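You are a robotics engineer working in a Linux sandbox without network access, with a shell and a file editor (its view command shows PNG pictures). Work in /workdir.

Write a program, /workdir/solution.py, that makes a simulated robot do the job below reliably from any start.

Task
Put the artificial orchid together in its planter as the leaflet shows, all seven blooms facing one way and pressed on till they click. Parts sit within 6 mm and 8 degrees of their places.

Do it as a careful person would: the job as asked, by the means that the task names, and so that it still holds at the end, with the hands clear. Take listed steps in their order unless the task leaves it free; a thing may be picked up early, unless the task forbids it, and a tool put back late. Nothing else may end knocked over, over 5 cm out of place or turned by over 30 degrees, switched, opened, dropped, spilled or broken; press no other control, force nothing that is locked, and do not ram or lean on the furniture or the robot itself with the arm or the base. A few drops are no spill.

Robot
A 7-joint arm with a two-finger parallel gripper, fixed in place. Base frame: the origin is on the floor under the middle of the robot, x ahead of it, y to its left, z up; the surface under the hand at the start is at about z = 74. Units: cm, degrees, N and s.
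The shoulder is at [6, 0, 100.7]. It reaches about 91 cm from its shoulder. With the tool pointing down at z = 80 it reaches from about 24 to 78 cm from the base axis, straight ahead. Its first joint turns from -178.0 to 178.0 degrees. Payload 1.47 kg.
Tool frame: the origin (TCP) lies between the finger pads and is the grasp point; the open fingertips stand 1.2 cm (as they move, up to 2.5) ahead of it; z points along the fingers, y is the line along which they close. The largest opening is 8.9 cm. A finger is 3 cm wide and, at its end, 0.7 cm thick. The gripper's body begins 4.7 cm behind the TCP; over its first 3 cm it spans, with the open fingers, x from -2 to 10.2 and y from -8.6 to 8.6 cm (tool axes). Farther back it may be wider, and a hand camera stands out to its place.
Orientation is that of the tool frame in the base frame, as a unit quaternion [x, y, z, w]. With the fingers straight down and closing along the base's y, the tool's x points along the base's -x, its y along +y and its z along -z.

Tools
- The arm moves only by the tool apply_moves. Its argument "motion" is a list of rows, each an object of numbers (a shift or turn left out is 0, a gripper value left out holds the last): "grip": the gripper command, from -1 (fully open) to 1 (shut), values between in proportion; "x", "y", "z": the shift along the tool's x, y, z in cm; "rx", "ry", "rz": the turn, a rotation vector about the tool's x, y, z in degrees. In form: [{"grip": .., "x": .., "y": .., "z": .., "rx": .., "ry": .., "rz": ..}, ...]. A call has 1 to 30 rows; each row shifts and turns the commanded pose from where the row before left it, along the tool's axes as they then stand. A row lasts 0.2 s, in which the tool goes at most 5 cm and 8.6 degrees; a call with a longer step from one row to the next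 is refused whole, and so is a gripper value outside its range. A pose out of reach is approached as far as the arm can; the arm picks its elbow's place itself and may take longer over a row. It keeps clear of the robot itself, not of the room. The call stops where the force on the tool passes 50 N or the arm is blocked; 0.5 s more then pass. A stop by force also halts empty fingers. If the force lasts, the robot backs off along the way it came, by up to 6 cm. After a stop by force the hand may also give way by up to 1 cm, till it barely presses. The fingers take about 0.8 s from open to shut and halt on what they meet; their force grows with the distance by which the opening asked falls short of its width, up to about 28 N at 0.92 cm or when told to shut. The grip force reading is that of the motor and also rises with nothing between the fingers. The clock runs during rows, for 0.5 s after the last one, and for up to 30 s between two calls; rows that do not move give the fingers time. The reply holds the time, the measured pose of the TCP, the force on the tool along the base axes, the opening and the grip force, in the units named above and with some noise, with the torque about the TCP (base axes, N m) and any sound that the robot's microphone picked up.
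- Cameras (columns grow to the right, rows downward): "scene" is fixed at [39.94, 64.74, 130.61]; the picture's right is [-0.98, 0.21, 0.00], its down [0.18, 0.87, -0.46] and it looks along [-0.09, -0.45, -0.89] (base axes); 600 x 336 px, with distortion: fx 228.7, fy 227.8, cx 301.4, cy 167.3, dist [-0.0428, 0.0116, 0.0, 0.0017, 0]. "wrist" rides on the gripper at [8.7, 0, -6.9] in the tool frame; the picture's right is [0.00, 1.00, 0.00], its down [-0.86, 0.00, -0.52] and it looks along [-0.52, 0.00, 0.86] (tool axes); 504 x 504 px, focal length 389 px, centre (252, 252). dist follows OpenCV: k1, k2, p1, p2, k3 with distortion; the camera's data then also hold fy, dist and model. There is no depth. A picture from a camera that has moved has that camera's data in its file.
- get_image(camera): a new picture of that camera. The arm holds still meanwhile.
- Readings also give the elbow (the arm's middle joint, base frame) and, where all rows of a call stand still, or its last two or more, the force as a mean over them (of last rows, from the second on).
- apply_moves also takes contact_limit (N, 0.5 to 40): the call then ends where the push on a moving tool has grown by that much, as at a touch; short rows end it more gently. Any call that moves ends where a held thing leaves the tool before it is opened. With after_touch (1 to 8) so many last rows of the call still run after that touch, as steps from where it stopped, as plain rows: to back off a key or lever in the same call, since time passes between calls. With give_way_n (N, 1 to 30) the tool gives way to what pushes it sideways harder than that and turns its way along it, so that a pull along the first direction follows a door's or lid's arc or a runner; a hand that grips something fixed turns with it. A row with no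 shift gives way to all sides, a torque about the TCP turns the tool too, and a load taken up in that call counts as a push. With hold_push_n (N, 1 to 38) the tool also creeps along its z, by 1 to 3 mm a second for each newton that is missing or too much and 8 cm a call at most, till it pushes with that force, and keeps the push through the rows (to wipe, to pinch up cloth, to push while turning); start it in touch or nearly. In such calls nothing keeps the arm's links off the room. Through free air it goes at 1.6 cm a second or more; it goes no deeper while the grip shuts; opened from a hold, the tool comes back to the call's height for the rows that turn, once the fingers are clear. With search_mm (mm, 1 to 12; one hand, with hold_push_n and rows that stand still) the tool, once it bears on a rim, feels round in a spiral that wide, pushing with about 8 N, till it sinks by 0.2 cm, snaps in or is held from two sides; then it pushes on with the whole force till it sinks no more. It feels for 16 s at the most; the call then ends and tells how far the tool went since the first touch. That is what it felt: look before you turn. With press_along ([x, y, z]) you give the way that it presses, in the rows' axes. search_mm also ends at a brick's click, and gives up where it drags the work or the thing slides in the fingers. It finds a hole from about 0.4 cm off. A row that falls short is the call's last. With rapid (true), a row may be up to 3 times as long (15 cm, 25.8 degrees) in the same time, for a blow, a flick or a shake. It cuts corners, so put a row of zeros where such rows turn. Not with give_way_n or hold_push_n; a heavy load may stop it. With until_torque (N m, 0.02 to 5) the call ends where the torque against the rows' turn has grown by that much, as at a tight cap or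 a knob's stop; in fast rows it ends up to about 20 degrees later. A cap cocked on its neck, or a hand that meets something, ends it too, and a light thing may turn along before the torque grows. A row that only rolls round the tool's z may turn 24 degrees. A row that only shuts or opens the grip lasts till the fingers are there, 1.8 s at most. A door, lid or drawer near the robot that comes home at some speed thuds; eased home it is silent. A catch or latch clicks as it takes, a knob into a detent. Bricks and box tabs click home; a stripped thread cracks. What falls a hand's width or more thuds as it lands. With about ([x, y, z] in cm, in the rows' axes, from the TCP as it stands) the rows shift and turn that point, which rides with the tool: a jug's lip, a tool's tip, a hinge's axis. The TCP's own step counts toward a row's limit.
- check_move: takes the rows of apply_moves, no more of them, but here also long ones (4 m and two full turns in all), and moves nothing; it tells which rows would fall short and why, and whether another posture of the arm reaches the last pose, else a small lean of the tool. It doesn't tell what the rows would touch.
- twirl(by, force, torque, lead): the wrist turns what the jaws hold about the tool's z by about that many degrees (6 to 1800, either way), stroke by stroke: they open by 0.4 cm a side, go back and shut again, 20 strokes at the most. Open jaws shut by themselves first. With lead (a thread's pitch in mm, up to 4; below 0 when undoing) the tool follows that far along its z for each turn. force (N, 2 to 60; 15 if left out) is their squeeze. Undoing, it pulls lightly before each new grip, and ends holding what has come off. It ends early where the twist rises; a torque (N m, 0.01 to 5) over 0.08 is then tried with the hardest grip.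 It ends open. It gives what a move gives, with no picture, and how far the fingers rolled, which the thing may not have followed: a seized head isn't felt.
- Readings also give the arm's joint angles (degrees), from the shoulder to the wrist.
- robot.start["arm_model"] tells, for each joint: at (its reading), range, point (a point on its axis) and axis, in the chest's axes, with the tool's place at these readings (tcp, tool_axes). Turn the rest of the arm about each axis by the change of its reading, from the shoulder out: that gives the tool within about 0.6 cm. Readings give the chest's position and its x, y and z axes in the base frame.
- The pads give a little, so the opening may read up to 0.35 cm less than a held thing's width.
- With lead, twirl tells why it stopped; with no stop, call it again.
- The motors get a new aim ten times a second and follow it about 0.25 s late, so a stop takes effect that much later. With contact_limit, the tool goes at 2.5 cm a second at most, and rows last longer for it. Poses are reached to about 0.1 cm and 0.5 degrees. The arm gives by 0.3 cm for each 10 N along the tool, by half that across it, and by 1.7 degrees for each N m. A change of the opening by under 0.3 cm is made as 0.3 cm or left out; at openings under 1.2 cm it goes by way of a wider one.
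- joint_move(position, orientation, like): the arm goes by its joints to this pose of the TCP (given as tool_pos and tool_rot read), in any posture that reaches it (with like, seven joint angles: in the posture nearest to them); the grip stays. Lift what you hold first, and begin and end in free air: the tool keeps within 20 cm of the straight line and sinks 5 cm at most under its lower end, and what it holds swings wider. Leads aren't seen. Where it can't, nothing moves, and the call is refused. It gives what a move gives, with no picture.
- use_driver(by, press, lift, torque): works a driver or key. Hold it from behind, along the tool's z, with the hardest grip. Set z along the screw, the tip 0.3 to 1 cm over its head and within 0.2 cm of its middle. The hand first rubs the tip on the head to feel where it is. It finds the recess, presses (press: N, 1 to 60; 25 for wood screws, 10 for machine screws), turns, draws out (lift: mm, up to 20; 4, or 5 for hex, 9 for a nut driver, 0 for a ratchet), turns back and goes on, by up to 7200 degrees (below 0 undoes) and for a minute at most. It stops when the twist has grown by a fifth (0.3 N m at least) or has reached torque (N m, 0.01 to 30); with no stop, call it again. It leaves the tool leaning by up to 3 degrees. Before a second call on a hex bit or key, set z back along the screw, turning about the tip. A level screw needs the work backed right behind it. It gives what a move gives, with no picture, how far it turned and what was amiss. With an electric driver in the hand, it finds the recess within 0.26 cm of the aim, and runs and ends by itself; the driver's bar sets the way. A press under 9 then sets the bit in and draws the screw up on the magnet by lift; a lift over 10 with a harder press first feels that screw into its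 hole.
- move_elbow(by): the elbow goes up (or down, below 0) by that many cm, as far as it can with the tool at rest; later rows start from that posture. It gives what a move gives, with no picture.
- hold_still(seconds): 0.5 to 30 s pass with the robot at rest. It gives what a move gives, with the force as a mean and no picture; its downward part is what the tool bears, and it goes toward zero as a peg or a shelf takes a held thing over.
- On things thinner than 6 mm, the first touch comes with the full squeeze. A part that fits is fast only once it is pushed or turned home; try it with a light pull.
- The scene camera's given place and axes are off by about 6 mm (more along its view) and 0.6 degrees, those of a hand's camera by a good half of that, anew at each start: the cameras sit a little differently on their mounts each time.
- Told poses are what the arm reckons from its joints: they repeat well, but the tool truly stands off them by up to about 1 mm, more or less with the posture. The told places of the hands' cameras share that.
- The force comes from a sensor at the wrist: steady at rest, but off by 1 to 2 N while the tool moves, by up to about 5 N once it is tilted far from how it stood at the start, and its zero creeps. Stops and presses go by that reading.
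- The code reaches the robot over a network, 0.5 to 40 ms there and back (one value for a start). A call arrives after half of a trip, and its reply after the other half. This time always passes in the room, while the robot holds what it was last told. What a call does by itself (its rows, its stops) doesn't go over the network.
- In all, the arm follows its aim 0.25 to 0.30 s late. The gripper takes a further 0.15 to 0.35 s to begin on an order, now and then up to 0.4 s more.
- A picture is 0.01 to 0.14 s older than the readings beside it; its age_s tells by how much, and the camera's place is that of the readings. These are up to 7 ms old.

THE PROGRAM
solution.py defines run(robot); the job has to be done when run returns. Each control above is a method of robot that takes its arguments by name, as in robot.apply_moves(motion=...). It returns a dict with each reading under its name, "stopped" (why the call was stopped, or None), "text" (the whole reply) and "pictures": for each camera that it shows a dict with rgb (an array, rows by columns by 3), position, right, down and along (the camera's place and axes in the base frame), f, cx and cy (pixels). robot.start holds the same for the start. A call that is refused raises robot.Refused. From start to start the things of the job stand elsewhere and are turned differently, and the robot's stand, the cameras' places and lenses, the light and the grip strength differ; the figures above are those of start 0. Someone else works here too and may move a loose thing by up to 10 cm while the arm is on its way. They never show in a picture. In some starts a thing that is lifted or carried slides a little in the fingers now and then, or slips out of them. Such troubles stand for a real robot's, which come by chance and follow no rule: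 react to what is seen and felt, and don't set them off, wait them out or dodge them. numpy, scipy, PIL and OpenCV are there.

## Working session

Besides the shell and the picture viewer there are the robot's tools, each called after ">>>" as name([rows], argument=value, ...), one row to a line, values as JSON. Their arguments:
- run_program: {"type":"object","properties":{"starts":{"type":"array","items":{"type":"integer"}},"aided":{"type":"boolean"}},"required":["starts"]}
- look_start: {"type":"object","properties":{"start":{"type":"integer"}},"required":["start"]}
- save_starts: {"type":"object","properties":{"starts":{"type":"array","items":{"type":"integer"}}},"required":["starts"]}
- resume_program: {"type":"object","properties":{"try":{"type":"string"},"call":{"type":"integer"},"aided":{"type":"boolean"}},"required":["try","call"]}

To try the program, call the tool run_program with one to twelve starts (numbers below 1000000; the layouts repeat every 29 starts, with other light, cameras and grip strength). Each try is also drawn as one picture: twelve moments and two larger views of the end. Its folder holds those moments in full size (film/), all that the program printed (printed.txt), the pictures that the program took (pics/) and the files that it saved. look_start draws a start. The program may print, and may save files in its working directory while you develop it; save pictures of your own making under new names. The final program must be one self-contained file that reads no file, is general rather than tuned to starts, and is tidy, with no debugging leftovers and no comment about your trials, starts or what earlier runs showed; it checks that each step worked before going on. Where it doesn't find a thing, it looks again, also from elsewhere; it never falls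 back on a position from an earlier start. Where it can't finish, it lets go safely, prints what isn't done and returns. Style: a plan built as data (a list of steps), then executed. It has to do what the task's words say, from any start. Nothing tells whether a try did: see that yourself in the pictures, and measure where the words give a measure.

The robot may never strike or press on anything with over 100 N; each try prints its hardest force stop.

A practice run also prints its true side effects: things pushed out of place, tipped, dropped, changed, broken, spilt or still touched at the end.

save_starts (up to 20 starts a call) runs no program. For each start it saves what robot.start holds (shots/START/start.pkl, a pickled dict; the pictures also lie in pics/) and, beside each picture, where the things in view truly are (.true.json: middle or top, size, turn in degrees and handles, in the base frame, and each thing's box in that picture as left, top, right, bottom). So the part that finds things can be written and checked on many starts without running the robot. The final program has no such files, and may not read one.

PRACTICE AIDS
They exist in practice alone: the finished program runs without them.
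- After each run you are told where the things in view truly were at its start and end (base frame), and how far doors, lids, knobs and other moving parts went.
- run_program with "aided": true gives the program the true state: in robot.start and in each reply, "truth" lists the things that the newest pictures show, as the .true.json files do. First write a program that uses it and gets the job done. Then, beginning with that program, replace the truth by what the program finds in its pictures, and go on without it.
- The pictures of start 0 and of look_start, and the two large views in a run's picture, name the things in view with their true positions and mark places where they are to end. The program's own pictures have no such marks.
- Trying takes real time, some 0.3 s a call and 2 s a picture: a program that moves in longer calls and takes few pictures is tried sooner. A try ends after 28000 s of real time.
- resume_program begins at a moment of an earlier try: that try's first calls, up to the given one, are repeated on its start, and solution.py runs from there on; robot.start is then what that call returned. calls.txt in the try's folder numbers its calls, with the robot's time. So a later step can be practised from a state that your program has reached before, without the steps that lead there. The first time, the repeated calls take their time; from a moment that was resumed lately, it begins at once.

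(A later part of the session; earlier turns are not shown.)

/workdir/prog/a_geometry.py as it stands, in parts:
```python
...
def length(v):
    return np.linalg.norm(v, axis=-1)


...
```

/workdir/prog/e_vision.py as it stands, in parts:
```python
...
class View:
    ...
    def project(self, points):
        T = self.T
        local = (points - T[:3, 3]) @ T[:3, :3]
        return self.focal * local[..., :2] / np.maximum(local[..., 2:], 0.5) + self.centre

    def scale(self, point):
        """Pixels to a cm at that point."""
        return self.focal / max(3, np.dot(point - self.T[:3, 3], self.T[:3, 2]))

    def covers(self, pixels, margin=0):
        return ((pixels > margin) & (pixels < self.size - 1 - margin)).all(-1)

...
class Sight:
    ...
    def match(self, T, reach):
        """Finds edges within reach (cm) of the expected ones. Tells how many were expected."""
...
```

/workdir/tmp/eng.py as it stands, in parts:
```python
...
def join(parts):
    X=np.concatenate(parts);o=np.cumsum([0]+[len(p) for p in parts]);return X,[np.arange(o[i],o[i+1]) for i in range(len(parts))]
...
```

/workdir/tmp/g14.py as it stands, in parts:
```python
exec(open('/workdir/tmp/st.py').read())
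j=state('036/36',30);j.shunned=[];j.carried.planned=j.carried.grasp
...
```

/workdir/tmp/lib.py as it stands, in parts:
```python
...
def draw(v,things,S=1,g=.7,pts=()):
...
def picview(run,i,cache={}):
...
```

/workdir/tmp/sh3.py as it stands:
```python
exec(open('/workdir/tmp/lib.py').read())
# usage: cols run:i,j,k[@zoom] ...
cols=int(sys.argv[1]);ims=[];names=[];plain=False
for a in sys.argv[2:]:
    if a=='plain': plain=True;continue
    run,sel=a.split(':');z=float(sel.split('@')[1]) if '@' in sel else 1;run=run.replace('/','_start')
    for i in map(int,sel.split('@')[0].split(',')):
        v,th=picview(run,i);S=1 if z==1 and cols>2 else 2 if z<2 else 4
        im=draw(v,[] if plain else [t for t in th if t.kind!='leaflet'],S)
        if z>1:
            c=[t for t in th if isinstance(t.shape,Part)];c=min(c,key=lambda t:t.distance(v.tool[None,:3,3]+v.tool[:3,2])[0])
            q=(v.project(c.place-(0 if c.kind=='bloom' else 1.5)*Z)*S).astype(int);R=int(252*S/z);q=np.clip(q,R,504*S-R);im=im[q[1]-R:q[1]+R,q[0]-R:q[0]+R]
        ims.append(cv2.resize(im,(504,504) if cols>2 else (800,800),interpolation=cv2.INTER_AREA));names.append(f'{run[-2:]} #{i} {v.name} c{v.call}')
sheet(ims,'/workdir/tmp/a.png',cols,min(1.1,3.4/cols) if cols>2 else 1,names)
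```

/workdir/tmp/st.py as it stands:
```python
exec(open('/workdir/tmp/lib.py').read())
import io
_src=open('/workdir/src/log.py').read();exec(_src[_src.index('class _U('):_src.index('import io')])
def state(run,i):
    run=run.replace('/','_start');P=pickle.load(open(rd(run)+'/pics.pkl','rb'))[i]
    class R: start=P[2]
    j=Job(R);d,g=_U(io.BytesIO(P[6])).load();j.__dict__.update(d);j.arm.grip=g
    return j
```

>>> run_program(starts=[36,41,42,43,44,45,46,47], aided=true)

```text
start 36: the program ran to its end; ended at 1142 s after 774 calls; force stops 0; side effects: none; picture: runs/039_start36/film.png
truly, at the start (base frame, cm): stone planter middle [42.7, 40.6, 77.5], turned -44.0 degrees; moss block middle [44.3, 9.3, 76.0], turned -53.0 degrees; long leaf middle [26.4, 75.3, 75.3], turned -147.0 degrees; long leaf middle [25.2, 55.6, 78.7], turned 118.0 degrees; short leaf middle [4.6, 41.3, 74.9], turned 148.0 degrees; short leaf middle [45.6, 69.9, 78.2], turned -11.0 degrees; short flower spike middle [66.0, 18.9, 82.7], turned -43.0 degrees; tall flower spike middle [69.6, 23.2, 86.7], turned -43.0 degrees; orchid bloom middle [52.9, 22.9, 78.5], turned -46.0 degrees; orchid bloom middle [57.6, 18.0, 78.5], turned -46.0 degrees; orchid bloom middle [62.3, 13.1, 78.5], turned -46.0 degrees; orchid bloom middle [67.0, 8.2, 78.5], turned -46.0 degrees; orchid bloom middle [50.4, 15.8, 78.5], turned -46.0 degrees; orchid bloom middle [55.1, 10.8, 78.5], turned -46.0 degrees; orchid bloom middle [59.8, 5.9, 78.5], turned -46.0 degrees; bloom peg block middle [57.4, 13.1, 75.9], turned -46.0 degrees
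truly, at the end (base frame, cm): stone planter middle [45.9, 42.4, 77.5], turned -40.0 degrees; moss block middle [45.9, 42.4, 80.4], turned -40.0 degrees; long leaf middle [55.6, 34.3, 84.2], turned -40.0 degrees; long leaf middle [36.1, 50.4, 84.2], turned 140.0 degrees; short leaf middle [42.4, 38.2, 84.2], turned -130.0 degrees; short leaf middle [49.3, 46.6, 84.2], turned 50.0 degrees; short flower spike middle [37.3, 49.4, 88.2], turned -40.0 degrees; tall flower spike middle [52.2, 36.8, 92.2], turned -40.0 degrees; orchid bloom middle [32.7, 52.9, 95.3], turned -39.0 degrees; orchid bloom middle [57.4, 32.0, 102.6], turned -40.0 degrees; orchid bloom middle [49.3, 38.7, 105.0], turned -40.0 degrees; orchid bloom middle [53.4, 35.3, 105.0], turned -37.0 degrees; orchid bloom middle [40.7, 46.2, 97.3], turned -38.0 degrees; orchid bloom middle [36.6, 49.6, 97.2], turned -43.0 degrees; orchid bloom middle [45.1, 42.2, 103.0], turned -43.0 degrees; spike block middle [66.5, 22.2, 75.5], turned -43.0 degrees
The orchid is put together.

start 41: the program ran to its end; ended at 1029 s after 711 calls; force stops 0; side effects: none; picture: runs/039_start41/film.png
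truly, at the start (base frame, cm): stone planter middle [47.3, -19.3, 77.5], turned 176.0 degrees; moss block middle [26.3, -36.1, 76.0], turned -105.0 degrees; long leaf middle [43.4, -6.7, 75.3], turned 27.0 degrees; long leaf middle [65.2, 8.8, 75.3], turned 86.0 degrees; short leaf middle [37.1, 8.1, 78.8], turned 87.0 degrees; short leaf middle [24.2, -19.4, 75.2], turned 113.0 degrees; short flower spike middle [52.3, -45.2, 82.7], turned -82.0 degrees; tall flower spike middle [57.8, -44.1, 86.7], turned -82.0 degrees; orchid bloom middle [45.1, -39.3, 78.5], turned -90.0 degrees; orchid bloom middle [45.1, -46.1, 78.5], turned -90.0 degrees; orchid bloom middle [38.3, -42.7, 78.5], turned -90.0 degrees; leaflet middle [75.0, -21.4, 87.3], turned -84.0 degrees; spike block middle [54.8, -43.0, 75.5], turned -82.0 degrees; bloom peg block middle [41.6, -49.5, 75.9], turned -90.0 degrees; leaf block middle [40.7, 5.8, 75.5], turned -93.0 degrees
truly, at the end (base frame, cm): stone planter middle [47.3, -19.3, 77.5], turned 176.0 degrees; moss block middle [47.4, -19.4, 80.4], turned -4.0 degrees; long leaf middle [34.8, -18.4, 84.2], turned 176.0 degrees; long leaf middle [60.0, -20.3, 84.2], turned -4.0 degrees; short leaf middle [47.8, -13.9, 84.2], turned 86.0 degrees; short leaf middle [47.0, -24.8, 84.2], turned -94.0 degrees; short flower spike middle [58.4, -20.1, 88.2], turned 176.0 degrees; tall flower spike middle [39.0, -18.5, 92.2], turned 176.0 degrees; orchid bloom middle [53.8, -19.5, 97.3], turned 176.0 degrees; orchid bloom middle [47.9, -18.8, 103.0], turned 175.0 degrees; orchid bloom middle [42.5, -18.3, 104.9], turned 176.0 degrees; orchid bloom middle [37.2, -17.9, 105.0], turned 177.0 degrees; orchid bloom middle [64.2, -20.3, 95.3],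 turned 176.0 degrees; orchid bloom middle [59.1, -19.9, 97.2], turned 175.0 degrees; orchid bloom middle [32.1, -17.6, 102.6], turned 176.0 degrees; leaf block middle [40.7, 5.8, 75.5], turned -93.0 degrees
The orchid is put together.

start 42: the program ran to its end; ended at 1045 s after 756 calls; force stops 0; side effects: none; picture: runs/039_start42/film.png
truly, at the start (base frame, cm): stone planter middle [57.7, 3.1, 77.5], turned -70.0 degrees; moss block middle [36.1, 9.5, 76.0], turned 124.0 degrees; long leaf middle [65.7, 39.6, 75.3], turned -97.0 degrees; long leaf middle [52.2, 28.6, 78.7], turned 90.0 degrees; short leaf middle [36.8, -13.1, 78.2], turned 176.0 degrees; short leaf middle [38.5, 40.0, 75.2], turned -120.0 degrees; short flower spike middle [54.6, -31.4, 82.7], turned -95.0 degrees; tall flower spike middle [60.2, -31.6, 86.7], turned -95.0 degrees; orchid bloom middle [40.3, -18.5, 78.5], turned -76.0 degrees; orchid bloom middle [41.9, -25.1, 78.5], turned -76.0 degrees; orchid bloom middle [43.6, -31.7, 78.5], turned -76.0 degrees; orchid bloom middle [45.3, -38.3, 78.5], turned -76.0 degrees; orchid bloom middle [34.5, -23.5, 78.5], turned -76.0 degrees; orchid bloom middle [36.2, -30.1, 78.5], turned -76.0 degrees; orchid bloom middle [37.8, -36.7, 78.5], turned -76.0 degrees; leaf block middle [48.5, 24.5, 75.5], turned -90.0 degrees
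truly, at the end (base frame, cm): stone planter middle [57.7, 3.1, 77.5], turned -70.0 degrees; moss block middle [57.7, 3.1, 80.4], turned 110.0 degrees; long leaf middle [53.4, 14.9, 84.2], turned 110.0 degrees; long leaf middle [62.0, -8.8, 84.2], turned -70.0 degrees; short leaf middle [62.8, 4.9, 84.2], turned 20.0 degrees; short leaf middle [52.6, 1.2, 84.2], turned -160.0 degrees; short flower spike middle [61.5, -7.3, 88.2], turned 110.0 degrees; tall flower spike middle [54.8, 11.0, 92.2], turned 110.0 degrees; orchid bloom middle [60.2, -2.9, 97.3], turned 109.0 degrees; orchid bloom middle [58.1, 2.7, 103.0], turned 109.0 degrees; orchid bloom middle [56.2, 7.8, 105.0], turned 109.0 degrees; orchid bloom middle [54.4, 12.8, 105.0], turned 110.0 degrees; orchid bloom middle [63.7, -12.7, 95.3], turned 109.0 degrees; orchid bloom middle [62.0, -7.8, 97.2], turned 109.0 degrees; orchid bloom middle [52.7, 17.7, 102.6], turned 111.0 degrees; spike block middle [57.5, -29.6, 75.5], turned -95.0 degrees
Looking again: the tall spike is not where it was.
The orchid is put together.

start 43: the program ran to its end; ended at 1075 s after 763 calls; force stops 0; side effects: none; picture: runs/039_start43/film.png
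truly, at the start (base frame, cm): stone planter middle [43.9, 50.9, 77.5], turned -45.0 degrees; moss block middle [36.1, 36.8, 76.0], turned 180.0 degrees; long leaf middle [39.6, 68.6, 75.3], turned 137.0 degrees; long leaf middle [20.6, 66.1, 78.7], turned 128.0 degrees; short leaf middle [53.6, 57.6, 75.2], turned 81.0 degrees; short leaf middle [22.3, 44.7, 75.2], turned 146.0 degrees; short flower spike middle [64.4, 32.5, 82.7], turned -45.0 degrees; tall flower spike middle [68.1, 36.6, 86.7], turned -45.0 degrees; orchid bloom middle [49.0, 27.9, 78.5], turned -30.0 degrees; orchid bloom middle [54.9, 24.5, 78.5], turned -30.0 degrees; orchid bloom middle [60.8, 21.0, 78.5], turned -30.0 degrees; orchid bloom middle [66.6, 17.6, 78.5], turned -30.0 degrees; orchid bloom middle [48.5, 20.3, 78.5], turned -30.0 degrees; orchid bloom middle [54.4, 16.9, 78.5], turned -30.0 degrees; orchid bloom middle [60.3, 13.4, 78.5], turned -30.0 degrees
truly, at the end (base frame, cm): stone planter middle [40.7, 49.1, 77.5], turned -41.0 degrees; moss block middle [40.7, 49.1, 80.4], turned 139.0 degrees; long leaf middle [31.2, 57.4, 84.2], turned 139.0 degrees; long leaf middle [50.3, 40.9, 84.2], turned -41.0 degrees; short leaf middle [44.3, 53.2, 84.2], turned 49.0 degrees; short leaf middle [37.1, 45.0, 84.2], turned -131.0 degrees; short flower spike middle [32.4, 56.4, 88.2], turned -41.0 degrees; tall flower spike middle [47.1, 43.6, 92.2], turned -41.0 degrees; orchid bloom middle [27.8, 60.0, 95.3], turned -41.0 degrees; orchid bloom middle [40.1, 49.2, 103.0], turned -43.0 degrees; orchid bloom middle [44.2, 45.6, 105.0], turned -40.0 degrees; orchid bloom middle [48.2, 42.1, 105.0], turned -45.0 degrees; orchid bloom middle [35.7, 53.1, 97.3], turned -41.0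 degrees; orchid bloom middle [31.7, 56.6, 97.2], turned -41.0 degrees; orchid bloom middle [52.1, 38.8, 102.6], turned -47.0 degrees; leaf block middle [20.2, 60.5, 75.5], turned -52.0 degrees
The orchid is put together.

start 44: the program ran to its end; ended at 1029 s after 746 calls; force stops 0; side effects: none; picture: runs/039_start44/film.png
truly, at the start (base frame, cm): stone planter middle [57.9, 4.4, 77.5], turned 9.0 degrees; moss block middle [33.3, -5.2, 76.0], turned 97.0 degrees; long leaf middle [56.4, 37.8, 75.3], turned -141.0 degrees; long leaf middle [56.9, 22.8, 78.7], turned 82.0 degrees; short leaf middle [32.2, 23.6, 75.2], turned 9.0 degrees; short leaf middle [47.7, 41.1, 78.2], turned 103.0 degrees; short flower spike middle [58.0, -21.7, 82.7], turned -78.0 degrees; tall flower spike middle [63.4, -20.2, 86.7], turned -78.0 degrees; orchid bloom middle [47.7, -22.2, 78.5], turned -91.0 degrees; orchid bloom middle [47.7, -29.0, 78.5], turned -91.0 degrees; orchid bloom middle [47.6, -35.8, 78.5], turned -91.0 degrees; orchid bloom middle [47.5, -42.6, 78.5], turned -91.0 degrees; orchid bloom middle [40.9, -25.5, 78.5], turned -91.0 degrees; orchid bloom middle [40.8, -32.3, 78.5], turned -91.0 degrees; orchid bloom middle [40.7, -39.1, 78.5], turned -91.0 degrees; leaf block middle [52.7, 19.3, 75.5], turned -98.0 degrees
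truly, at the end (base frame, cm): stone planter middle [54.7, 2.9, 77.5], turned 9.0 degrees; moss block middle [54.7, 2.9, 80.4], turned 9.0 degrees; long leaf middle [67.2, 4.9, 84.2], turned 9.0 degrees; long leaf middle [42.3, 0.8, 84.2], turned -171.0 degrees; short leaf middle [53.9, 8.3, 84.2], turned 99.0 degrees; short leaf middle [55.6, -2.5, 84.2], turned -81.0 degrees; short flower spike middle [65.6, 4.7, 88.2], turned -171.0 degrees; tall flower spike middle [46.4, 1.6, 92.2], turned -171.0 degrees; orchid bloom middle [66.2, 5.1, 97.2], turned -171.0 degrees; orchid bloom middle [39.4, 0.8, 102.6], turned -170.0 degrees; orchid bloom middle [49.7, 2.5, 105.0], turned -170.0 degrees; orchid bloom middle [44.5, 1.6, 105.0], turned -170.0 degrees; orchid bloom middle [61.0, 4.3, 97.3], turned -171.0 degrees; orchid bloom middle [55.1, 3.3, 103.0], turned -171.0 degrees; orchid bloom middle [71.3, 5.9, 95.3], turned -171.0 degrees; leaf block middle [52.7, 19.3, 75.5], turned -98.0 degrees
The orchid is put together.

start 45: the program ran to its end; ended at 1093 s after 794 calls; force stops 0; side effects: none; picture: runs/039_start45/film.png
truly, at the start (base frame, cm): stone planter middle [48.1, -2.6, 77.5], turned -85.0 degrees; moss block middle [32.8, 0.0, 76.0], turned -94.0 degrees; long leaf middle [48.1, 10.5, 75.3], turned 171.0 degrees; long leaf middle [70.9, 23.1, 75.3], turned 164.0 degrees; short leaf middle [49.3, 37.2, 75.2], turned -144.0 degrees; short leaf middle [29.5, 11.9, 75.2], turned -94.0 degrees; short flower spike middle [52.8, -34.1, 82.7], turned -84.0 degrees; tall flower spike middle [58.3, -33.2, 86.7], turned -84.0 degrees; orchid bloom middle [38.9, -21.3, 78.5], turned -89.0 degrees; orchid bloom middle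 [39.0, -28.1, 78.5], turned -89.0 degrees; orchid bloom middle [39.2, -34.9, 78.5], turned -89.0 degrees; orchid bloom middle [39.3, -41.7, 78.5], turned -89.0 degrees; orchid bloom middle [32.2, -24.8, 78.5], turned -89.0 degrees; orchid bloom middle [32.3, -31.6, 78.5], turned -89.0 degrees; orchid bloom middle [32.5, -38.4, 78.5], turned -89.0 degrees; bloom peg block middle [35.6, -31.5, 75.9], turned -89.0 degrees
truly, at the end (base frame, cm): stone planter middle [48.1, -2.6, 77.5], turned -85.0 degrees; moss block middle [48.1, -2.6, 80.4], turned 95.0 degrees; long leaf middle [46.9, 9.9, 84.2], turned 95.0 degrees; long leaf middle [49.3, -15.2, 84.2], turned -85.0 degrees; short leaf middle [42.7, -3.2, 84.2], turned -175.0 degrees; short leaf middle [53.5, -2.1, 84.2], turned 5.0 degrees; short flower spike middle [47.0, 8.4, 88.2], turned -85.0 degrees; tall flower spike middle [48.8, -11.0, 92.2], turned -84.0 degrees; orchid bloom middle [46.2, 14.1, 95.3], turned -84.0 degrees; orchid bloom middle [47.7, -2.2, 103.0], turned -85.0 degrees; orchid bloom middle [48.2, -7.6, 105.0], turned -85.0 degrees; orchid bloom middle [48.7, -12.9, 105.0], turned -84.0 degrees; orchid bloom middle [47.1, 3.7, 97.3], turned -84.0 degrees; orchid bloom middle [46.6, 9.0, 97.2], turned -84.0 degrees; orchid bloom middle [49.2, -18.0, 102.6], turned -84.0 degrees; spike block middle [55.3, -31.8, 75.5], turned -84.0 degrees
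Looking again: the fingers met something beside the short spike.
Looking again: the tall spike is not where it was.
The orchid is put together.

start 46: the program ran to its end; ended at 1402 s after 984 calls; force stops 0; side effects: none; picture: runs/039_start46/film.png
truly, at the start (base frame, cm): stone planter middle [57.2, 2.1, 77.5], turned 14.0 degrees; moss block middle [38.5, 3.8, 76.0], turned 96.0 degrees; long leaf middle [62.4, 10.2, 75.3], turned -176.0 degrees; long leaf middle [57.0, 44.2, 75.3], turned 49.0 degrees; short leaf middle [30.9, 43.3, 75.2], turned 123.0 degrees; short leaf middle [48.2, 12.5, 75.2], turned 137.0 degrees; short flower spike middle [58.6, -27.1, 82.7], turned -83.0 degrees; tall flower spike middle [64.1, -26.2, 86.7], turned -83.0 degrees; orchid bloom middle [44.4, -14.8, 78.5], turned -94.0 degrees; orchid bloom middle [43.9, -21.6, 78.5], turned -94.0 degrees; orchid bloom middle [43.5, -28.4, 78.5], turned -94.0 degrees; orchid bloom middle [43.0, -35.2, 78.5], turned -94.0 degrees; orchid bloom middle [37.4, -17.7, 78.5], turned -94.0 degrees; orchid bloom middle [36.9, -24.5, 78.5], turned -94.0 degrees; orchid bloom middle [36.5, -31.3, 78.5], turned -94.0 degrees; leaf block middle [48.5, 29.5, 75.5], turned -90.0 degrees
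truly, at the end (base frame, cm): stone planter middle [53.9, 0.6, 77.5], turned 14.0 degrees; moss block middle [54.0, 0.6, 80.4], turned 14.0 degrees; long leaf middle [41.7, -2.5, 84.2], turned -166.0 degrees; long leaf middle [66.2, 3.7, 84.2], turned 14.0 degrees; short leaf middle [52.7, 5.9, 84.2], turned 104.0 degrees; short leaf middle [55.3, -4.7, 84.2], turned -76.0 degrees; short flower spike middle [64.7, 3.4, 88.2], turned -166.0 degrees; tall flower spike middle [45.8, -1.5, 92.2], turned -166.0 degrees; orchid bloom middle [65.3, 3.8, 97.2], turned -166.0 degrees; orchid bloom middle [54.4, 0.9, 103.0], turned -166.0 degrees; orchid bloom middle [39.0, -3.0, 102.6], turned -165.0 degrees; orchid bloom middle [49.1, -0.4, 105.0], turned -166.0 degrees; orchid bloom middle [70.3, 5.0, 95.3], turned -166.0 degrees; orchid bloom middle [60.1, 2.5, 97.3], turned -166.0 degrees; orchid bloom middle [62.8, -4.0, 74.9], turned -99.0 degrees; bloom peg block middle [40.2, -24.6, 75.9], turned -94.0 degrees
Looking again: the bloom slipped out of the hand.
Looking again: no bloom is to be seen.
Looking again: no bloom is to be seen.
Looking again: no bloom is to be seen.
Looking again: no bloom is to be seen.
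Looking again: no bloom is to be seen.
Not done: the tall spike has 3 of 4 of the part "bloom".
The orchid has not passed its last check.

start 47: the program ran to its end; ended at 1310 s after 878 calls; force stops 0; side effects: none; picture: runs/039_start47/film.png
truly, at the start (base frame, cm): stone planter middle [43.2, 33.8, 77.5], turned -38.0 degrees; moss block middle [34.8, 21.6, 76.0], turned 159.0 degrees; long leaf middle [38.0, 76.8, 75.3], turned -82.0 degrees; long leaf middle [13.3, 59.7, 75.3], turned -89.0 degrees; short leaf middle [40.4, 52.4, 75.2], turned 138.0 degrees; short leaf middle [20.5, 39.0, 75.2], turned -152.0 degrees; short flower spike middle [70.8, 14.3, 82.7], turned -56.0 degrees; tall flower spike middle [75.3, 17.7, 86.7], turned -56.0 degrees; orchid bloom middle [53.9, 18.5, 78.5], turned -41.0 degrees; orchid bloom middle [59.1, 14.1, 78.5], turned -41.0 degrees; orchid bloom middle [64.2, 9.6, 78.5], turned -41.0 degrees; orchid bloom middle [69.4, 5.2, 78.5], turned -41.0 degrees; orchid bloom middle [52.1, 11.1, 78.5], turned -41.0 degrees; orchid bloom middle [57.2, 6.7, 78.5], turned -41.0 degrees; orchid bloom middle [62.4, 2.3, 78.5], turned -41.0 degrees; bloom peg block middle [59.4, 9.2, 75.9], turned -41.0 degrees
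truly, at the end (base frame, cm): stone planter middle [47.8, 35.8, 77.5], turned -37.0 degrees; moss block middle [47.9, 35.7, 80.4], turned -37.0 degrees; long leaf middle [57.9, 28.1, 84.2], turned -37.0 degrees; long leaf middle [37.8, 43.3, 84.2], turned 143.0 degrees; short leaf middle [51.2, 40.1, 84.2], turned 53.0 degrees; short leaf middle [44.6, 31.4, 84.2], turned -127.0 degrees; short flower spike middle [39.0, 42.3, 88.2], turned -37.0 degrees; tall flower spike middle [22.5, 53.2, 76.3], turned -177.0 degrees; orchid bloom middle [34.2, 45.6, 95.3], turned -37.0 degrees; orchid bloom middle [59.0, 14.1, 78.5], turned -40.0 degrees; orchid bloom middle [64.2, 9.6, 78.5], turned -41.0 degrees; orchid bloom middle [69.3, 5.2, 78.5], turned -41.0 degrees; orchid bloom middle [62.3, 2.3, 78.5], turned -40.0 degrees; leaf block middle [19.9, 52.7, 75.5], turned -53.0 degrees
Looking again: the tall spike met something on its way.
Looking again: the tall spike met something on its way.
Looking again: the tall spike met something on its way.
Looking again: the tall spike met something on its way.
Looking again: the tall spike met something on its way.
Looking again: the tall spike met something on its way.
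Not done: the moss has 0 of 1 of the part "tall spike".
Not done: the tall spike has 0 of 4 of the part "bloom".
The orchid has not passed its last check.
```

```bash
cd /workdir; python tmp/sum.py 039 b | cut -c1-260; grep -B8 -A1 'TROUBLE' runs/039_start47/log.txt | cut -c1-190 | head -24
```

```text
== 039_start36
487 short leaf collar0 32/73>room c437: w1.36 t-0.
1142.0  END cpu 190 14
== 039_start41
364 short leaf faces0 45/72>leaf rack c300: w0.95 R R t-0.1 S(0.08 0.02 0°)
1029.2  END cpu 165 14
== 039_start42
341 short leaf collar0 70/30>room c357: w1.36 t-0.
731 tall spike bend0 2/0>moss c13: <#89 tall spike (0.26, 268)> !the tall spike is not where it was@740
1045.5  END cpu 182 14
== 039_start43
219 long leaf faces20 17/75>moss c302: w1.05 t-0.04 S(0.07 -0.02 1°)
447 short leaf faces-36 7/72>leaf rack c431: w1.36 t-0.17 S(0.03 0.06 0°)
1074.8  END cpu 164 14
== 039_start44
306 short leaf faces0 27/66>moss c130: w1.03 R R t-0.09 S(0.02 -0.01 0°)
360 short leaf collar0 50/57>room c370: w1.37 t-0.
504 short spike bend0 13/15>moss c113: w0.6 t-2.43 f17s(-0.09 none) t-0.12 S(0.04 0.02 0°)
1029.2  END cpu 151 14
== 039_start45
544 short spike bend0 13/15>moss c114: !the fingers met something beside the short spike@558
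767 tall spike bend0 13/15>moss c21: <#103 tall spike (0.44, 237)> !the tall spike is not where it was@776
1093.0  END cpu 176 14
== 039_start46
808 bloom cap0 2/1>tall spike c22: w1.45 {the held thing left the tool; the commanded pose is now the } !the bloom slipped out of the hand@832
1020 bloom cap0 2/1>tall spike c24: w1.45 t-0.33 {snap} S(0.04 0.07 0°) !no bloom is to be seen@1071
 !no bloom is to be seen@1152
 !no bloom is to be seen@1230
 !no bloom is to be seen@1314
 !no bloom is to be seen@1397
1401.9  END cpu 215 13
== 039_start47
175 long leaf faces0 12/67>moss c123: w1.04 R R t-2.4 f23s(-0.02 none) S(0.12 0.14 3°)
255 long leaf faces0 42/63>leaf rack c269: w1.04 t-2.32 f23s(-0.04 none) S(0.22 0.05 5°)
882 tall spike bend0 28/30>moss c105: w0.61 t-1.75 t-1.72 !the tall spike met something on its way@960
 R R !the tall spike met something on its way@1016
 R R !the tall spike met something on its way@1073
 R R !the tall spike met something on its way@1133
 R R t-3.71 f17s(0.03 none) !the tall spike met something on its way@1223
 R R !the tall spike met something on its way@1280
 !the tall spike met something on its way@1298
1309.5  END cpu 204 9
 945.1      move 2 left [-0.01  0.04 -1.72] F [0.4 1.3 1.1] w 0.61 STOP
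 946.1      #112 track_hold tall spike True ((1.0, 189), (1.0, 162), 3) [-0. -0.  0.] [0. 0. 0.] err [ 0.2 -0.2  1.8]
 947.5       move 8 left [-0.02 -0.07 -1.73] F [0.6 0.9 1.4] w 0.61 STOP
 948.6      #113 track_hold tall spike True ((0.96, 190), (1.0, 172), 77) [ 0.42 -0.68 -0.33] [ 0.2  4.6 -0.1] err [ 0.2 -0.2  1.2]
 948.6    push_home seat:leaf rack[-11.1,-2.0,0.0]90 2.27 -> False 
 955.2     #114 track_hold tall spike True ((0.98, 220), (0.97, 245), 3) [ 0.18 -0.15 -0.1 ] [-0.2  0.7 -0. ] err [ 0.3 -0.4  0.9]
 955.2     #114 track leaf rack None (0.0, 0) [0. 0. 0.] [0. 0. 0.] err [0.1 0.  0. ]
 958.0      move 5 left [ 0.05  0.03 -0.92] F [0.6 1.4 1.3] w 0.61 STOP
 959.8    TROUBLE the tall spike met something on its way
 959.8  survey
--
 989.8   place seat:leaf rack[3.7,-2.0,0.0]-0
 997.8     REFUSED joint_move it found no way there; nothing [ 84.  22.  10. 107.  64. -24.  99.]
 997.8     REFUSED joint_move it found no way there; nothing [ 85.  21.  12. 113.  71. -37. 114.]
1004.8     #124 track_hold tall spike True ((0.85, 218), (1.0, 160), 77) [-0.54 -0.45 -0.04] [-0.1  2.3 -0.2] err [-0.5 -0.4  0.7]
1004.8     #124 track leaf rack None (0.0, 0) [0. 0. 0.] [0. 0. 0.] err [ 0.1 -0.   0. ]
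1009.8     #125 track_hold tall spike True ((0.92, 184), (1.0, 8), 77) [-0.15 -0.13  0.18] [-0.1  0.3  1. ] err [-0.7 -0.5  0.8]
1009.8     #125 track leaf rack None (0.0, 0) [0. 0. 0.] [0. 0. 0.] err [ 0.1 -0.   0. ]
1014.0      move 5 left [ 0.05  0.04 -0.97] F [0.6 1.5 0.2] w 0.61 STOP
1015.7    TROUBLE the tall spike met something on its way
1015.7  survey
--
1051.5    plan_over_rack tall spike[43.1,71.8,112.2] [1] -> <tall spike[43.1,71.8,112.2] bend0 lean 24/66 seat:spike rack[-4.0,2.8,0.0]90 cost 312> 
1051.5   choose tall spike [1] -> <tall spike[43.1,71.8,112.2] bend0 lean 24/66 seat:spike rack[-4.0,2.8,0.0]90 cost 312> 
```

```bash
cd /workdir && for s in 42 45 46; do echo == $s; grep -B5 'TROUBLE' runs/039_start$s/log.txt | cut -c1-190 | head -13; done
```

```text
== 42
 730.6    plan tall spike[60.9,-26.1,77.1] [1] -> <tall spike[60.9,-26.1,77.1] bend0 lean 2/0 seat:moss[3.0,0.0,0.0]0 cost 13> (3s)
 730.6   choose tall spike [1] -> <tall spike[60.9,-26.1,77.1] bend0 lean 2/0 seat:moss[3.0,0.0,0.0]0 cost 13> (3s)
 730.6   pick <tall spike[60.9,-26.1,77.1] bend0 lean 2/0 seat:moss[3.0,0.0,0.0]0 cost 13>
 740.2     #89 track spike rack True (0.98, 59) [-0.15  0.22 -0.01] [-0.  -0.  -0.3] err [0.1 0.  0. ]
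 740.2     #89 track tall spike False (0.26, 268) [0. 0. 0.] [0. 0. 0.] err [0.3 0.  0.1]
 740.2    TROUBLE the tall spike is not where it was
== 45
 544.2   choose short spike [2] -> <short spike[53.8,-42.1,77.0] bend0 lean 13/15 seat:moss[3.0,0.0,0.0]0 cost 114> (2s)
 544.2   pick <short spike[53.8,-42.1,77.0] bend0 lean 13/15 seat:moss[3.0,0.0,0.0]0 cost 114>
 553.5     #68 track spike rack True (1.0, 54) [-0.09 -0.01 -0.01] [-0.  -0.   0.1] err [-0.  0.  0.]
 553.5     #68 track short spike True (0.99, 260) [-0.    0.01  0.  ] [ 0.2 -0.3 -0.1] err [0.  0.  0.1]
 556.6      move 4 left [-0.03  0.28 -1.15] F [-0.8 -0.1  0.3] w 2.16 STOP
 558.1    TROUBLE the fingers met something beside the short spike
--
 766.6    plan tall spike[57.7,-27.5,77.0] [1] -> <tall spike[57.7,-27.5,77.0] bend0 lean 13/15 seat:moss[3.0,0.0,0.0]0 cost 21> (3s)
 766.6   choose tall spike [1] -> <tall spike[57.7,-27.5,77.0] bend0 lean 13/15 seat:moss[3.0,0.0,0.0]0 cost 21> (3s)
 766.6   pick <tall spike[57.7,-27.5,77.0] bend0 lean 13/15 seat:moss[3.0,0.0,0.0]0 cost 21>
 775.6     #103 track spike rack True (0.94, 47) [-0.06  0.02 -0.01] [-0.  -0.  -0.2] err [-0.  0.  0.]
 775.6     #103 track tall spike False (0.44, 237) [0. 0. 0.] [0. 0. 0.] err [-0.3 -0.   0.1]
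 775.6    TROUBLE the tall spike is not where it was
== 46
 824.4     #97 track_hold bloom True ((0.91, 94), (1.0, 93), 3) [-0.01  0.    0.05] [ 0.6 -0.3  0.6] err [-0.1  0.1 -0. ]
 824.4    plan bloom[36.7,-31.2,80.1] [1] -> <bloom[36.7,-31.2,80.1] cap0 lean 4/2 seat:tall spike[-4.0,0.0,19.0]-90 cost 52> 
 824.4   choose bloom [1] -> <bloom[36.7,-31.2,80.1] cap0 lean 4/2 seat:tall spike[-4.0,0.0,19.0]-90 cost 52> 
 824.4   place seat:tall spike[-4.0,0.0,19.0]-90
 830.0       !! joint_move call 552 the held thing left the tool; the commanded pose is now the measured one ['heard: thud'] F [0.3, 0.6, 0.1] w 0.0
 831.6     TROUBLE the bloom slipped out of the hand
--
1066.7       move  left [-0.06  0.06 -0.1 ] F [-0.5 -0.1 14.3] w 1.45 
1067.8       move  left [ 0.12 -0.07  0.75] F [0.7 0.  3. ] w 1.45 
1067.8    release seat:tall spike[1.4,0.0,21.2]-90
1067.8       SEATED bloom cap tall spike [ 0.02 -0.03  0.07 -0.2   0.08 -0.12]
1071.4      #128 track bloom True (0.98, 96) [0.01 0.01 0.02] [-0.   0.6 -0. ] err [-0.   0.2 -0.1]
1071.4    TROUBLE no bloom is to be seen
```

```bash
cd /workdir && awk '$1>880 && $1<948' runs/039_start47/log.txt | cut -c1-200; python tmp/sh3.py 3 039/47:107,108,109,111,112,114
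```

```text
 882.2      #102 track bloom True (1.0, 78) [-0.09 -0.11  0.04] [-0.1 -0.1  1.4] err [-0.1 -0.2 -0. ]
 882.2  fit_parts tall spike moss 1
 882.2    plan tall spike[72.2,22.3,77.0] [1] -> <tall spike[72.2,22.3,77.0] bend0 lean 28/30 seat:moss[3.0,0.0,0.0]0 cost 105> (3s)
 882.2   choose tall spike [1] -> <tall spike[72.2,22.3,77.0] bend0 lean 28/30 seat:moss[3.0,0.0,0.0]0 cost 105> (3s)
 882.2   pick <tall spike[72.2,22.3,77.0] bend0 lean 28/30 seat:moss[3.0,0.0,0.0]0 cost 105>
 896.9     #103 track spike rack True (1.0, 43) [ 0.01  0.04 -0.02] [-0.  -0.  -0.1] err [0.  0.1 0. ]
 896.9     #103 track tall spike True (0.99, 321) [-0.01  0.03  0.01] [ 0.   0.1 -0.1] err [-0.   0.   0.1]
 900.3      move 4 left [-0.02 -0.   -0.07] F [0.4 0.8 0.2] w 2.16 
 900.3      shut w 0.61 F [0.2, 0.9, 0.1]
 904.5     #104 track_hold tall spike True ((0.57, 201), (1.0, 209), 77) [-4.26  6.31  2.2 ] [-0.2 28.4 -0.6] err [ 0.4 -0.6  1.7]
 904.5    plan tall spike[67.9,28.7,83.8] [1] -> None 
 904.5     plan tall spike[67.9,28.7,83.8] [24] -> <tall spike[67.9,28.7,83.8] bend0 lean 28/58 seat:leaf rack[-11.1,-2.0,0.0]90 cost 227> 
 904.5    plan_over_rack tall spike[67.9,28.7,83.8] [1] -> <tall spike[67.9,28.7,83.8] bend0 lean 28/58 seat:leaf rack[-11.1,-2.0,0.0]90 cost 274> 
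 904.5   choose tall spike [1] -> <tall spike[67.9,28.7,83.8] bend0 lean 28/58 seat:leaf rack[-11.1,-2.0,0.0]90 cost 274> 
 904.5   place seat:leaf rack[-11.1,-2.0,0.0]90
 920.0     #105 track_hold tall spike True ((1.0, 188), (1.0, 155), 3) [-0. -0.  0.] [ 0.  0. -0.] err [ 0.2 -0.1  2. ]
 920.0     #105 track leaf rack None (0.0, 0) [0. 0. 0.] [0. 0. 0.] err [0.1 0.  0. ]
 923.2     #106 track_hold tall spike True ((0.99, 188), (0.99, 158), 3) [-0. -0.  0.] [ 0.  0. -0.] err [ 0.2 -0.2  1.9]
 923.2     #106 track leaf rack None (0.0, 0) [0. 0. 0.] [0. 0. 0.] err [0.1 0.  0. ]
 927.3     #107 track_hold tall spike True ((1.0, 188), (1.0, 161), 3) [0. 0. 0.] [-0.  0. -0.] err [ 0.2 -0.1  1.9]
 927.3     #107 track leaf rack None (0.0, 0) [0. 0. 0.] [0. 0. 0.] err [0.1 0.  0. ]
 929.9      move 2 left [ 0.06 -0.04 -1.75] F [0.1 1.9 1.2] w 0.61 STOP
 930.9      #108 track_hold tall spike True ((1.0, 188), (1.0, 153), 3) [-0. -0.  0.] [ 0.  0. -0.] err [ 0.2 -0.1  1.9]
 932.4       move 8 left [-0.12  0.   -1.71] F [-0.3  1.6  1.1] w 0.61 STOP
 933.4      #109 track_hold tall spike True ((0.98, 189), (1.0, 188), 3) [-0. -0.  0.] [0. 0. 0.] err [ 0.2 -0.1  1.9]
 933.4    push_home seat:leaf rack[-11.1,-2.0,0.0]90 2.27 -> False 
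 938.4     #110 track_hold tall spike True ((1.0, 190), (1.0, 155), 3) [0. 0. 0.] [-0.  0. -0.] err [ 0.2 -0.2  1.9]
 938.4     #110 track leaf rack None (0.0, 0) [0. 0. 0.] [0. 0. 0.] err [-0.   0.1  0. ]
 942.5     #111 track_hold tall spike True ((1.0, 190), (1.0, 153), 3) [-0. -0.  0.] [0. 0. 0.] err [ 0.2 -0.1  1.9]
 942.5     #111 track leaf rack None (0.0, 0) [0. 0. 0.] [0. 0. 0.] err [0.1 0.  0. ]
 945.1      move 2 left [-0.01  0.04 -1.72] F [0.4 1.3 1.1] w 0.61 STOP
 946.1      #112 track_hold tall spike True ((1.0, 189), (1.0, 162), 3) [-0. -0.  0.] [0. 0. 0.] err [ 0.2 -0.2  1.8]
 947.5       move 8 left [-0.02 -0.07 -1.73] F [0.6 0.9 1.4] w 0.61 STOP
```

View /workdir/tmp/a.png

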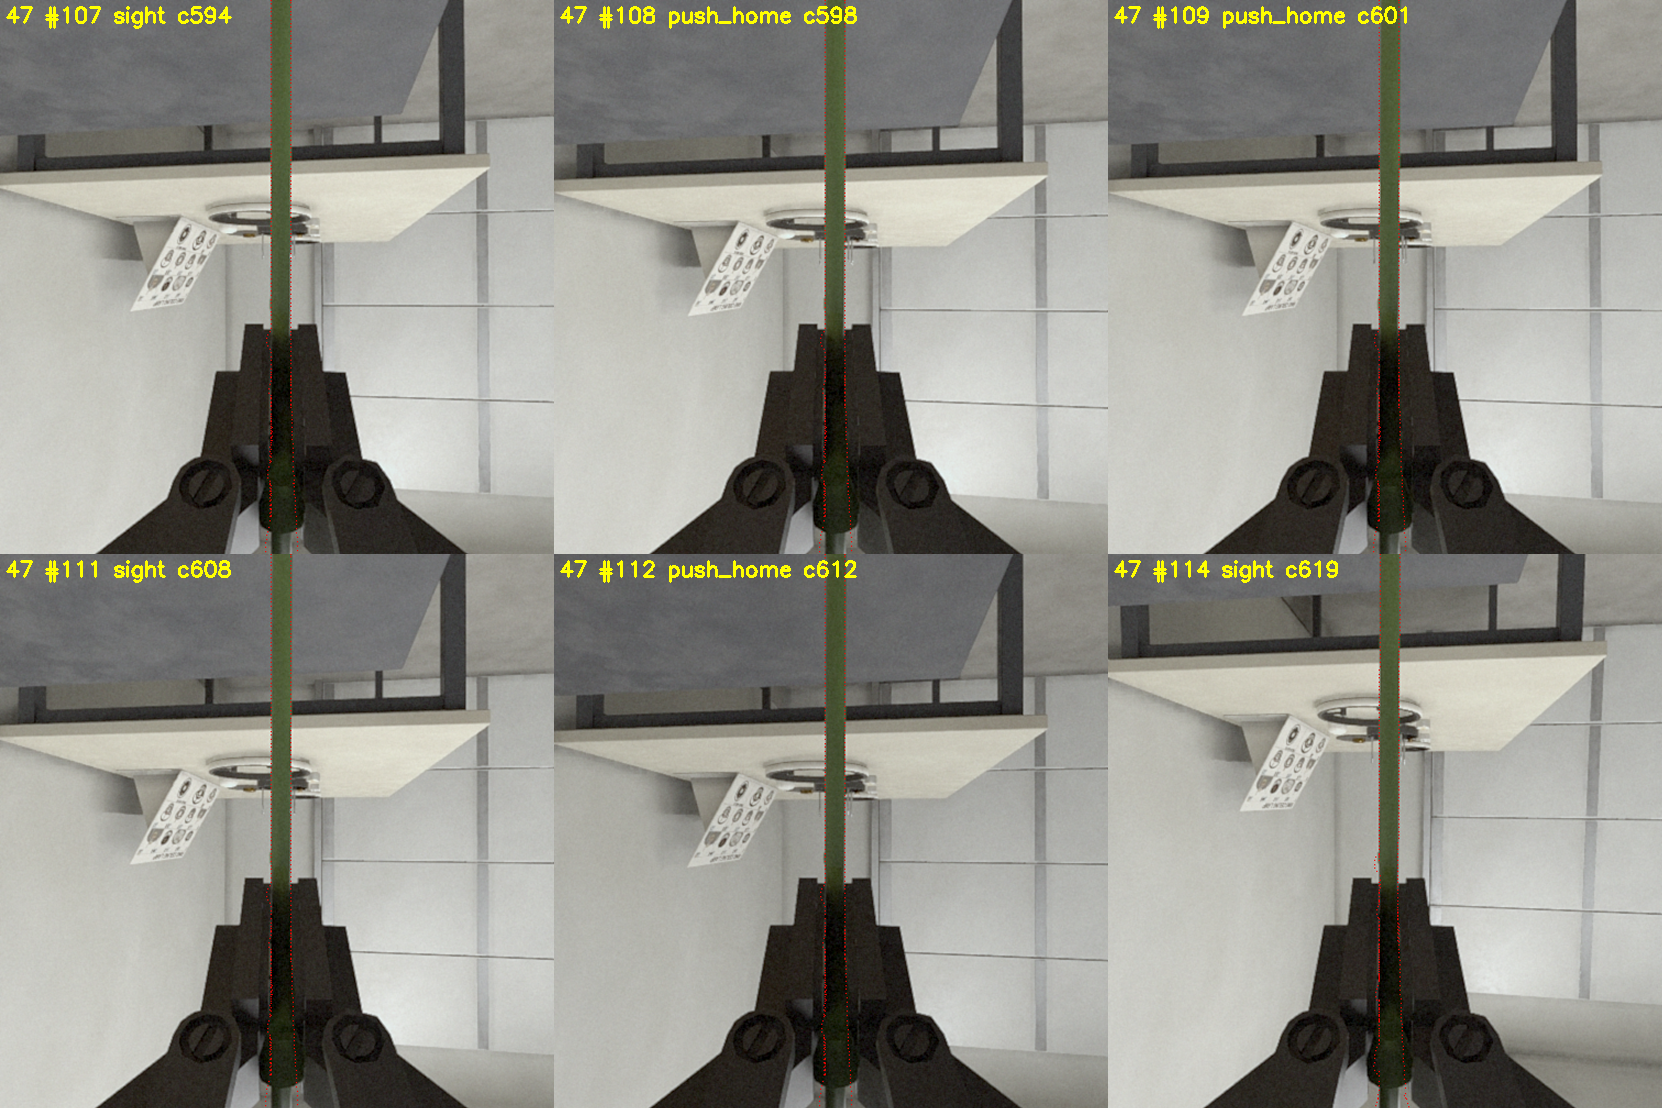

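```bash
cd /workdir && cat > tmp/h7.py <<'E'
import re,glob,sys,numpy as np
for d in sorted(sum((glob.glob('/workdir/runs/%s*'%a) for a in sys.argv[1:]),[])):
    out=[];n=0;fam='';contact=False
    for l in open(d+'/log.txt'):
        b=l[6:].strip()
        m=re.match(r'pick <(.*?)\[.*?\] ([\w-]+) lean (\S+)',b)
        if m: n=0;fam=m[2];contact=False
        if b.startswith(('move 2','move 3','move 5')): contact=True
        m=re.search(r'#(\d+) track_hold (.*?) True .*\) \[(.*?)\] \[(.*?)\]',l)
        if m:
            p=np.array(m[3].split(),float);r=np.array(m[4].split(),float)
            if not contact and (n>0 or not fam.startswith(('faces','collar','peg'))) and (np.linalg.norm(p)>.6 or np.linalg.norm(r)>5 or m[2] in('bloom','moss') and np.linalg.norm(p)>.25): out.append('#%s.%d %s %s z%.1f d%.1f %s'%(m[1],n,m[2][-5:].strip(),fam,p[2],np.linalg.norm(p),str(r.round().astype(int).tolist()).replace(' ','')))
            n+=1
        if 'slipped out' in b: out.append('OUT '+b[8:20])
    if out: print(d[-10:].replace('_start','/'),' | '.join(out))
E
python tmp/h7.py 035 036 039 | cut -c1-520
```

```text
35/36 #57.1 leaf faces0 z-0.2 d1.3 [7,-6,0] | #95.1 bloom cap0 z0.0 d0.0 [0,1,-6]
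35/57 #96.2 spike bend0 z-0.2 d1.0 [0,3,0]
36/32 #102.0 bloom cap0 z-0.2 d0.2 [1,10,0] | #105.3 bloom cap0 z0.0 d0.1 [-2,-4,-4] | #109.0 bloom cap0 z-0.0 d0.1 [2,2,5] | #111.2 bloom cap0 z-0.1 d0.1 [-2,7,-2] | #115.0 bloom cap0 z-0.0 d0.2 [-2,-6,-4] | #116.1 bloom cap0 z0.0 d0.2 [-1,8,1]
36/36 #32.2 leaf faces0 z0.1 d1.2 [-2,-3,-11]
36/38 #107.0 bloom cap0 z0.0 d0.0 [2,-2,-4]
36/40 #38.1 leaf edges0 z-0.5 d0.6 [0,-3,0] | #84.1 bloom cap0 z0.0 d0.0 [0,2,-7] | #90.1 bloom cap0 z0.1 d0.1 [0,2,-9] | #115.1 bloom cap0 z-0.1 d0.1 [0,0,10]
36/41 #47.1 leaf faces0 z-0.1 d0.2 [0,-2,-11] | #71.1 bloom cap0 z-0.0 d0.1 [0,2,5] | #77.1 bloom cap0 z0.1 d0.1 [0,2,-10]
39/36 #80.0 bloom cap0 z0.1 d0.1 [4,-1,-3] | #86.0 bloom cap0 z0.1 d0.2 [-4,-1,-5] | #87.1 bloom cap0 z0.0 d0.2 [5,0,6] | #105.0 bloom cap0 z-0.1 d0.1 [0,5,1] | #106.1 bloom cap0 z0.1 d0.1 [0,3,-7] | #111.0 bloom cap0 z0.1 d0.1 [5,-2,-5] | #124.1 bloom cap0 z0.0 d0.0 [-1,1,5]
39/41 #13.1 moss sides0 z-0.7 d0.7 [0,0,0] | #39.0 leaf edges0 z-0.8 d1.4 [0,-10,0] | #47.1 leaf faces0 z-0.3 d0.9 [1,-2,0] | #74.1 bloom cap0 z0.1 d0.1 [-1,2,-11] | #93.1 bloom cap0 z0.1 d0.1 [0,4,-8] | #111.1 bloom cap0 z-0.0 d0.1 [0,1,6]
39/44 #119.0 bloom cap0 z0.1 d0.1 [0,0,-5]
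39/45 #133.0 bloom cap0 z0.1 d0.1 [2,-1,-5]
39/46 #13.1 moss sides0 z-0.3 d0.3 [-1,0,0] | OUT the bloom sl | #124.0 bloom cap0 z0.1 d0.1 [1,-1,-5]
39/47 #95.3 bloom cap0 z0.0 d0.0 [0,1,6] | #104.0 spike bend0 z2.2 d7.9 [0,28,-1]
```

```bash
cd /workdir && cat > tmp/b1.py <<'E'
import sys
exec(open('/workdir/tmp/st.py').read())
run=sys.argv[1];p=np.array(eval(sys.argv[2]),float);lo,hi=int(sys.argv[3]),int(sys.argv[4]);ims=[]
for i in range(lo,hi):
    try: v,th=picview(run,i)
    except IndexError: break
    q=v.project(p)
    if v.covers(q,10) and np.dot(p-v.T[:3,3],v.T[:3,2])>3:
        R=int(v.scale(p)*9);im=cv2.copyMakeBorder(draw(v,[],1,.7),R,R,R,R,0);x,y=q.astype(int)
        im=cv2.resize(im[y:y+2*R,x:x+2*R],(270,270),interpolation=cv2.INTER_CUBIC);cv2.putText(im,'%d %s'%(i,v.name),(3,14),0,.5,(0,255,255),1);ims.append(im)
        T=[x for x in v.truth if x['name']=='orchid bloom' and length(np.array(x['centre'])-p)<2]
ims=ims[:18]
while len(ims)%6: ims.append(ims[0]*0)
cv2.imwrite('/workdir/tmp/a.png',np.vstack([np.hstack(ims[k:k+6]) for k in range(0,len(ims),6)]));print(T)
E
python tmp/b1.py 039_start46 62.8,-4,74.9 98 150
```

```text
[{'name': 'orchid bloom', 'centre': [62.8, -4.0, 74.9], 'size': [4.8, 1.8, 4.4], 'yaw': -99.0, 'tilt': 92, 'foot_top_z': [72.7, 77.1]}]
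```

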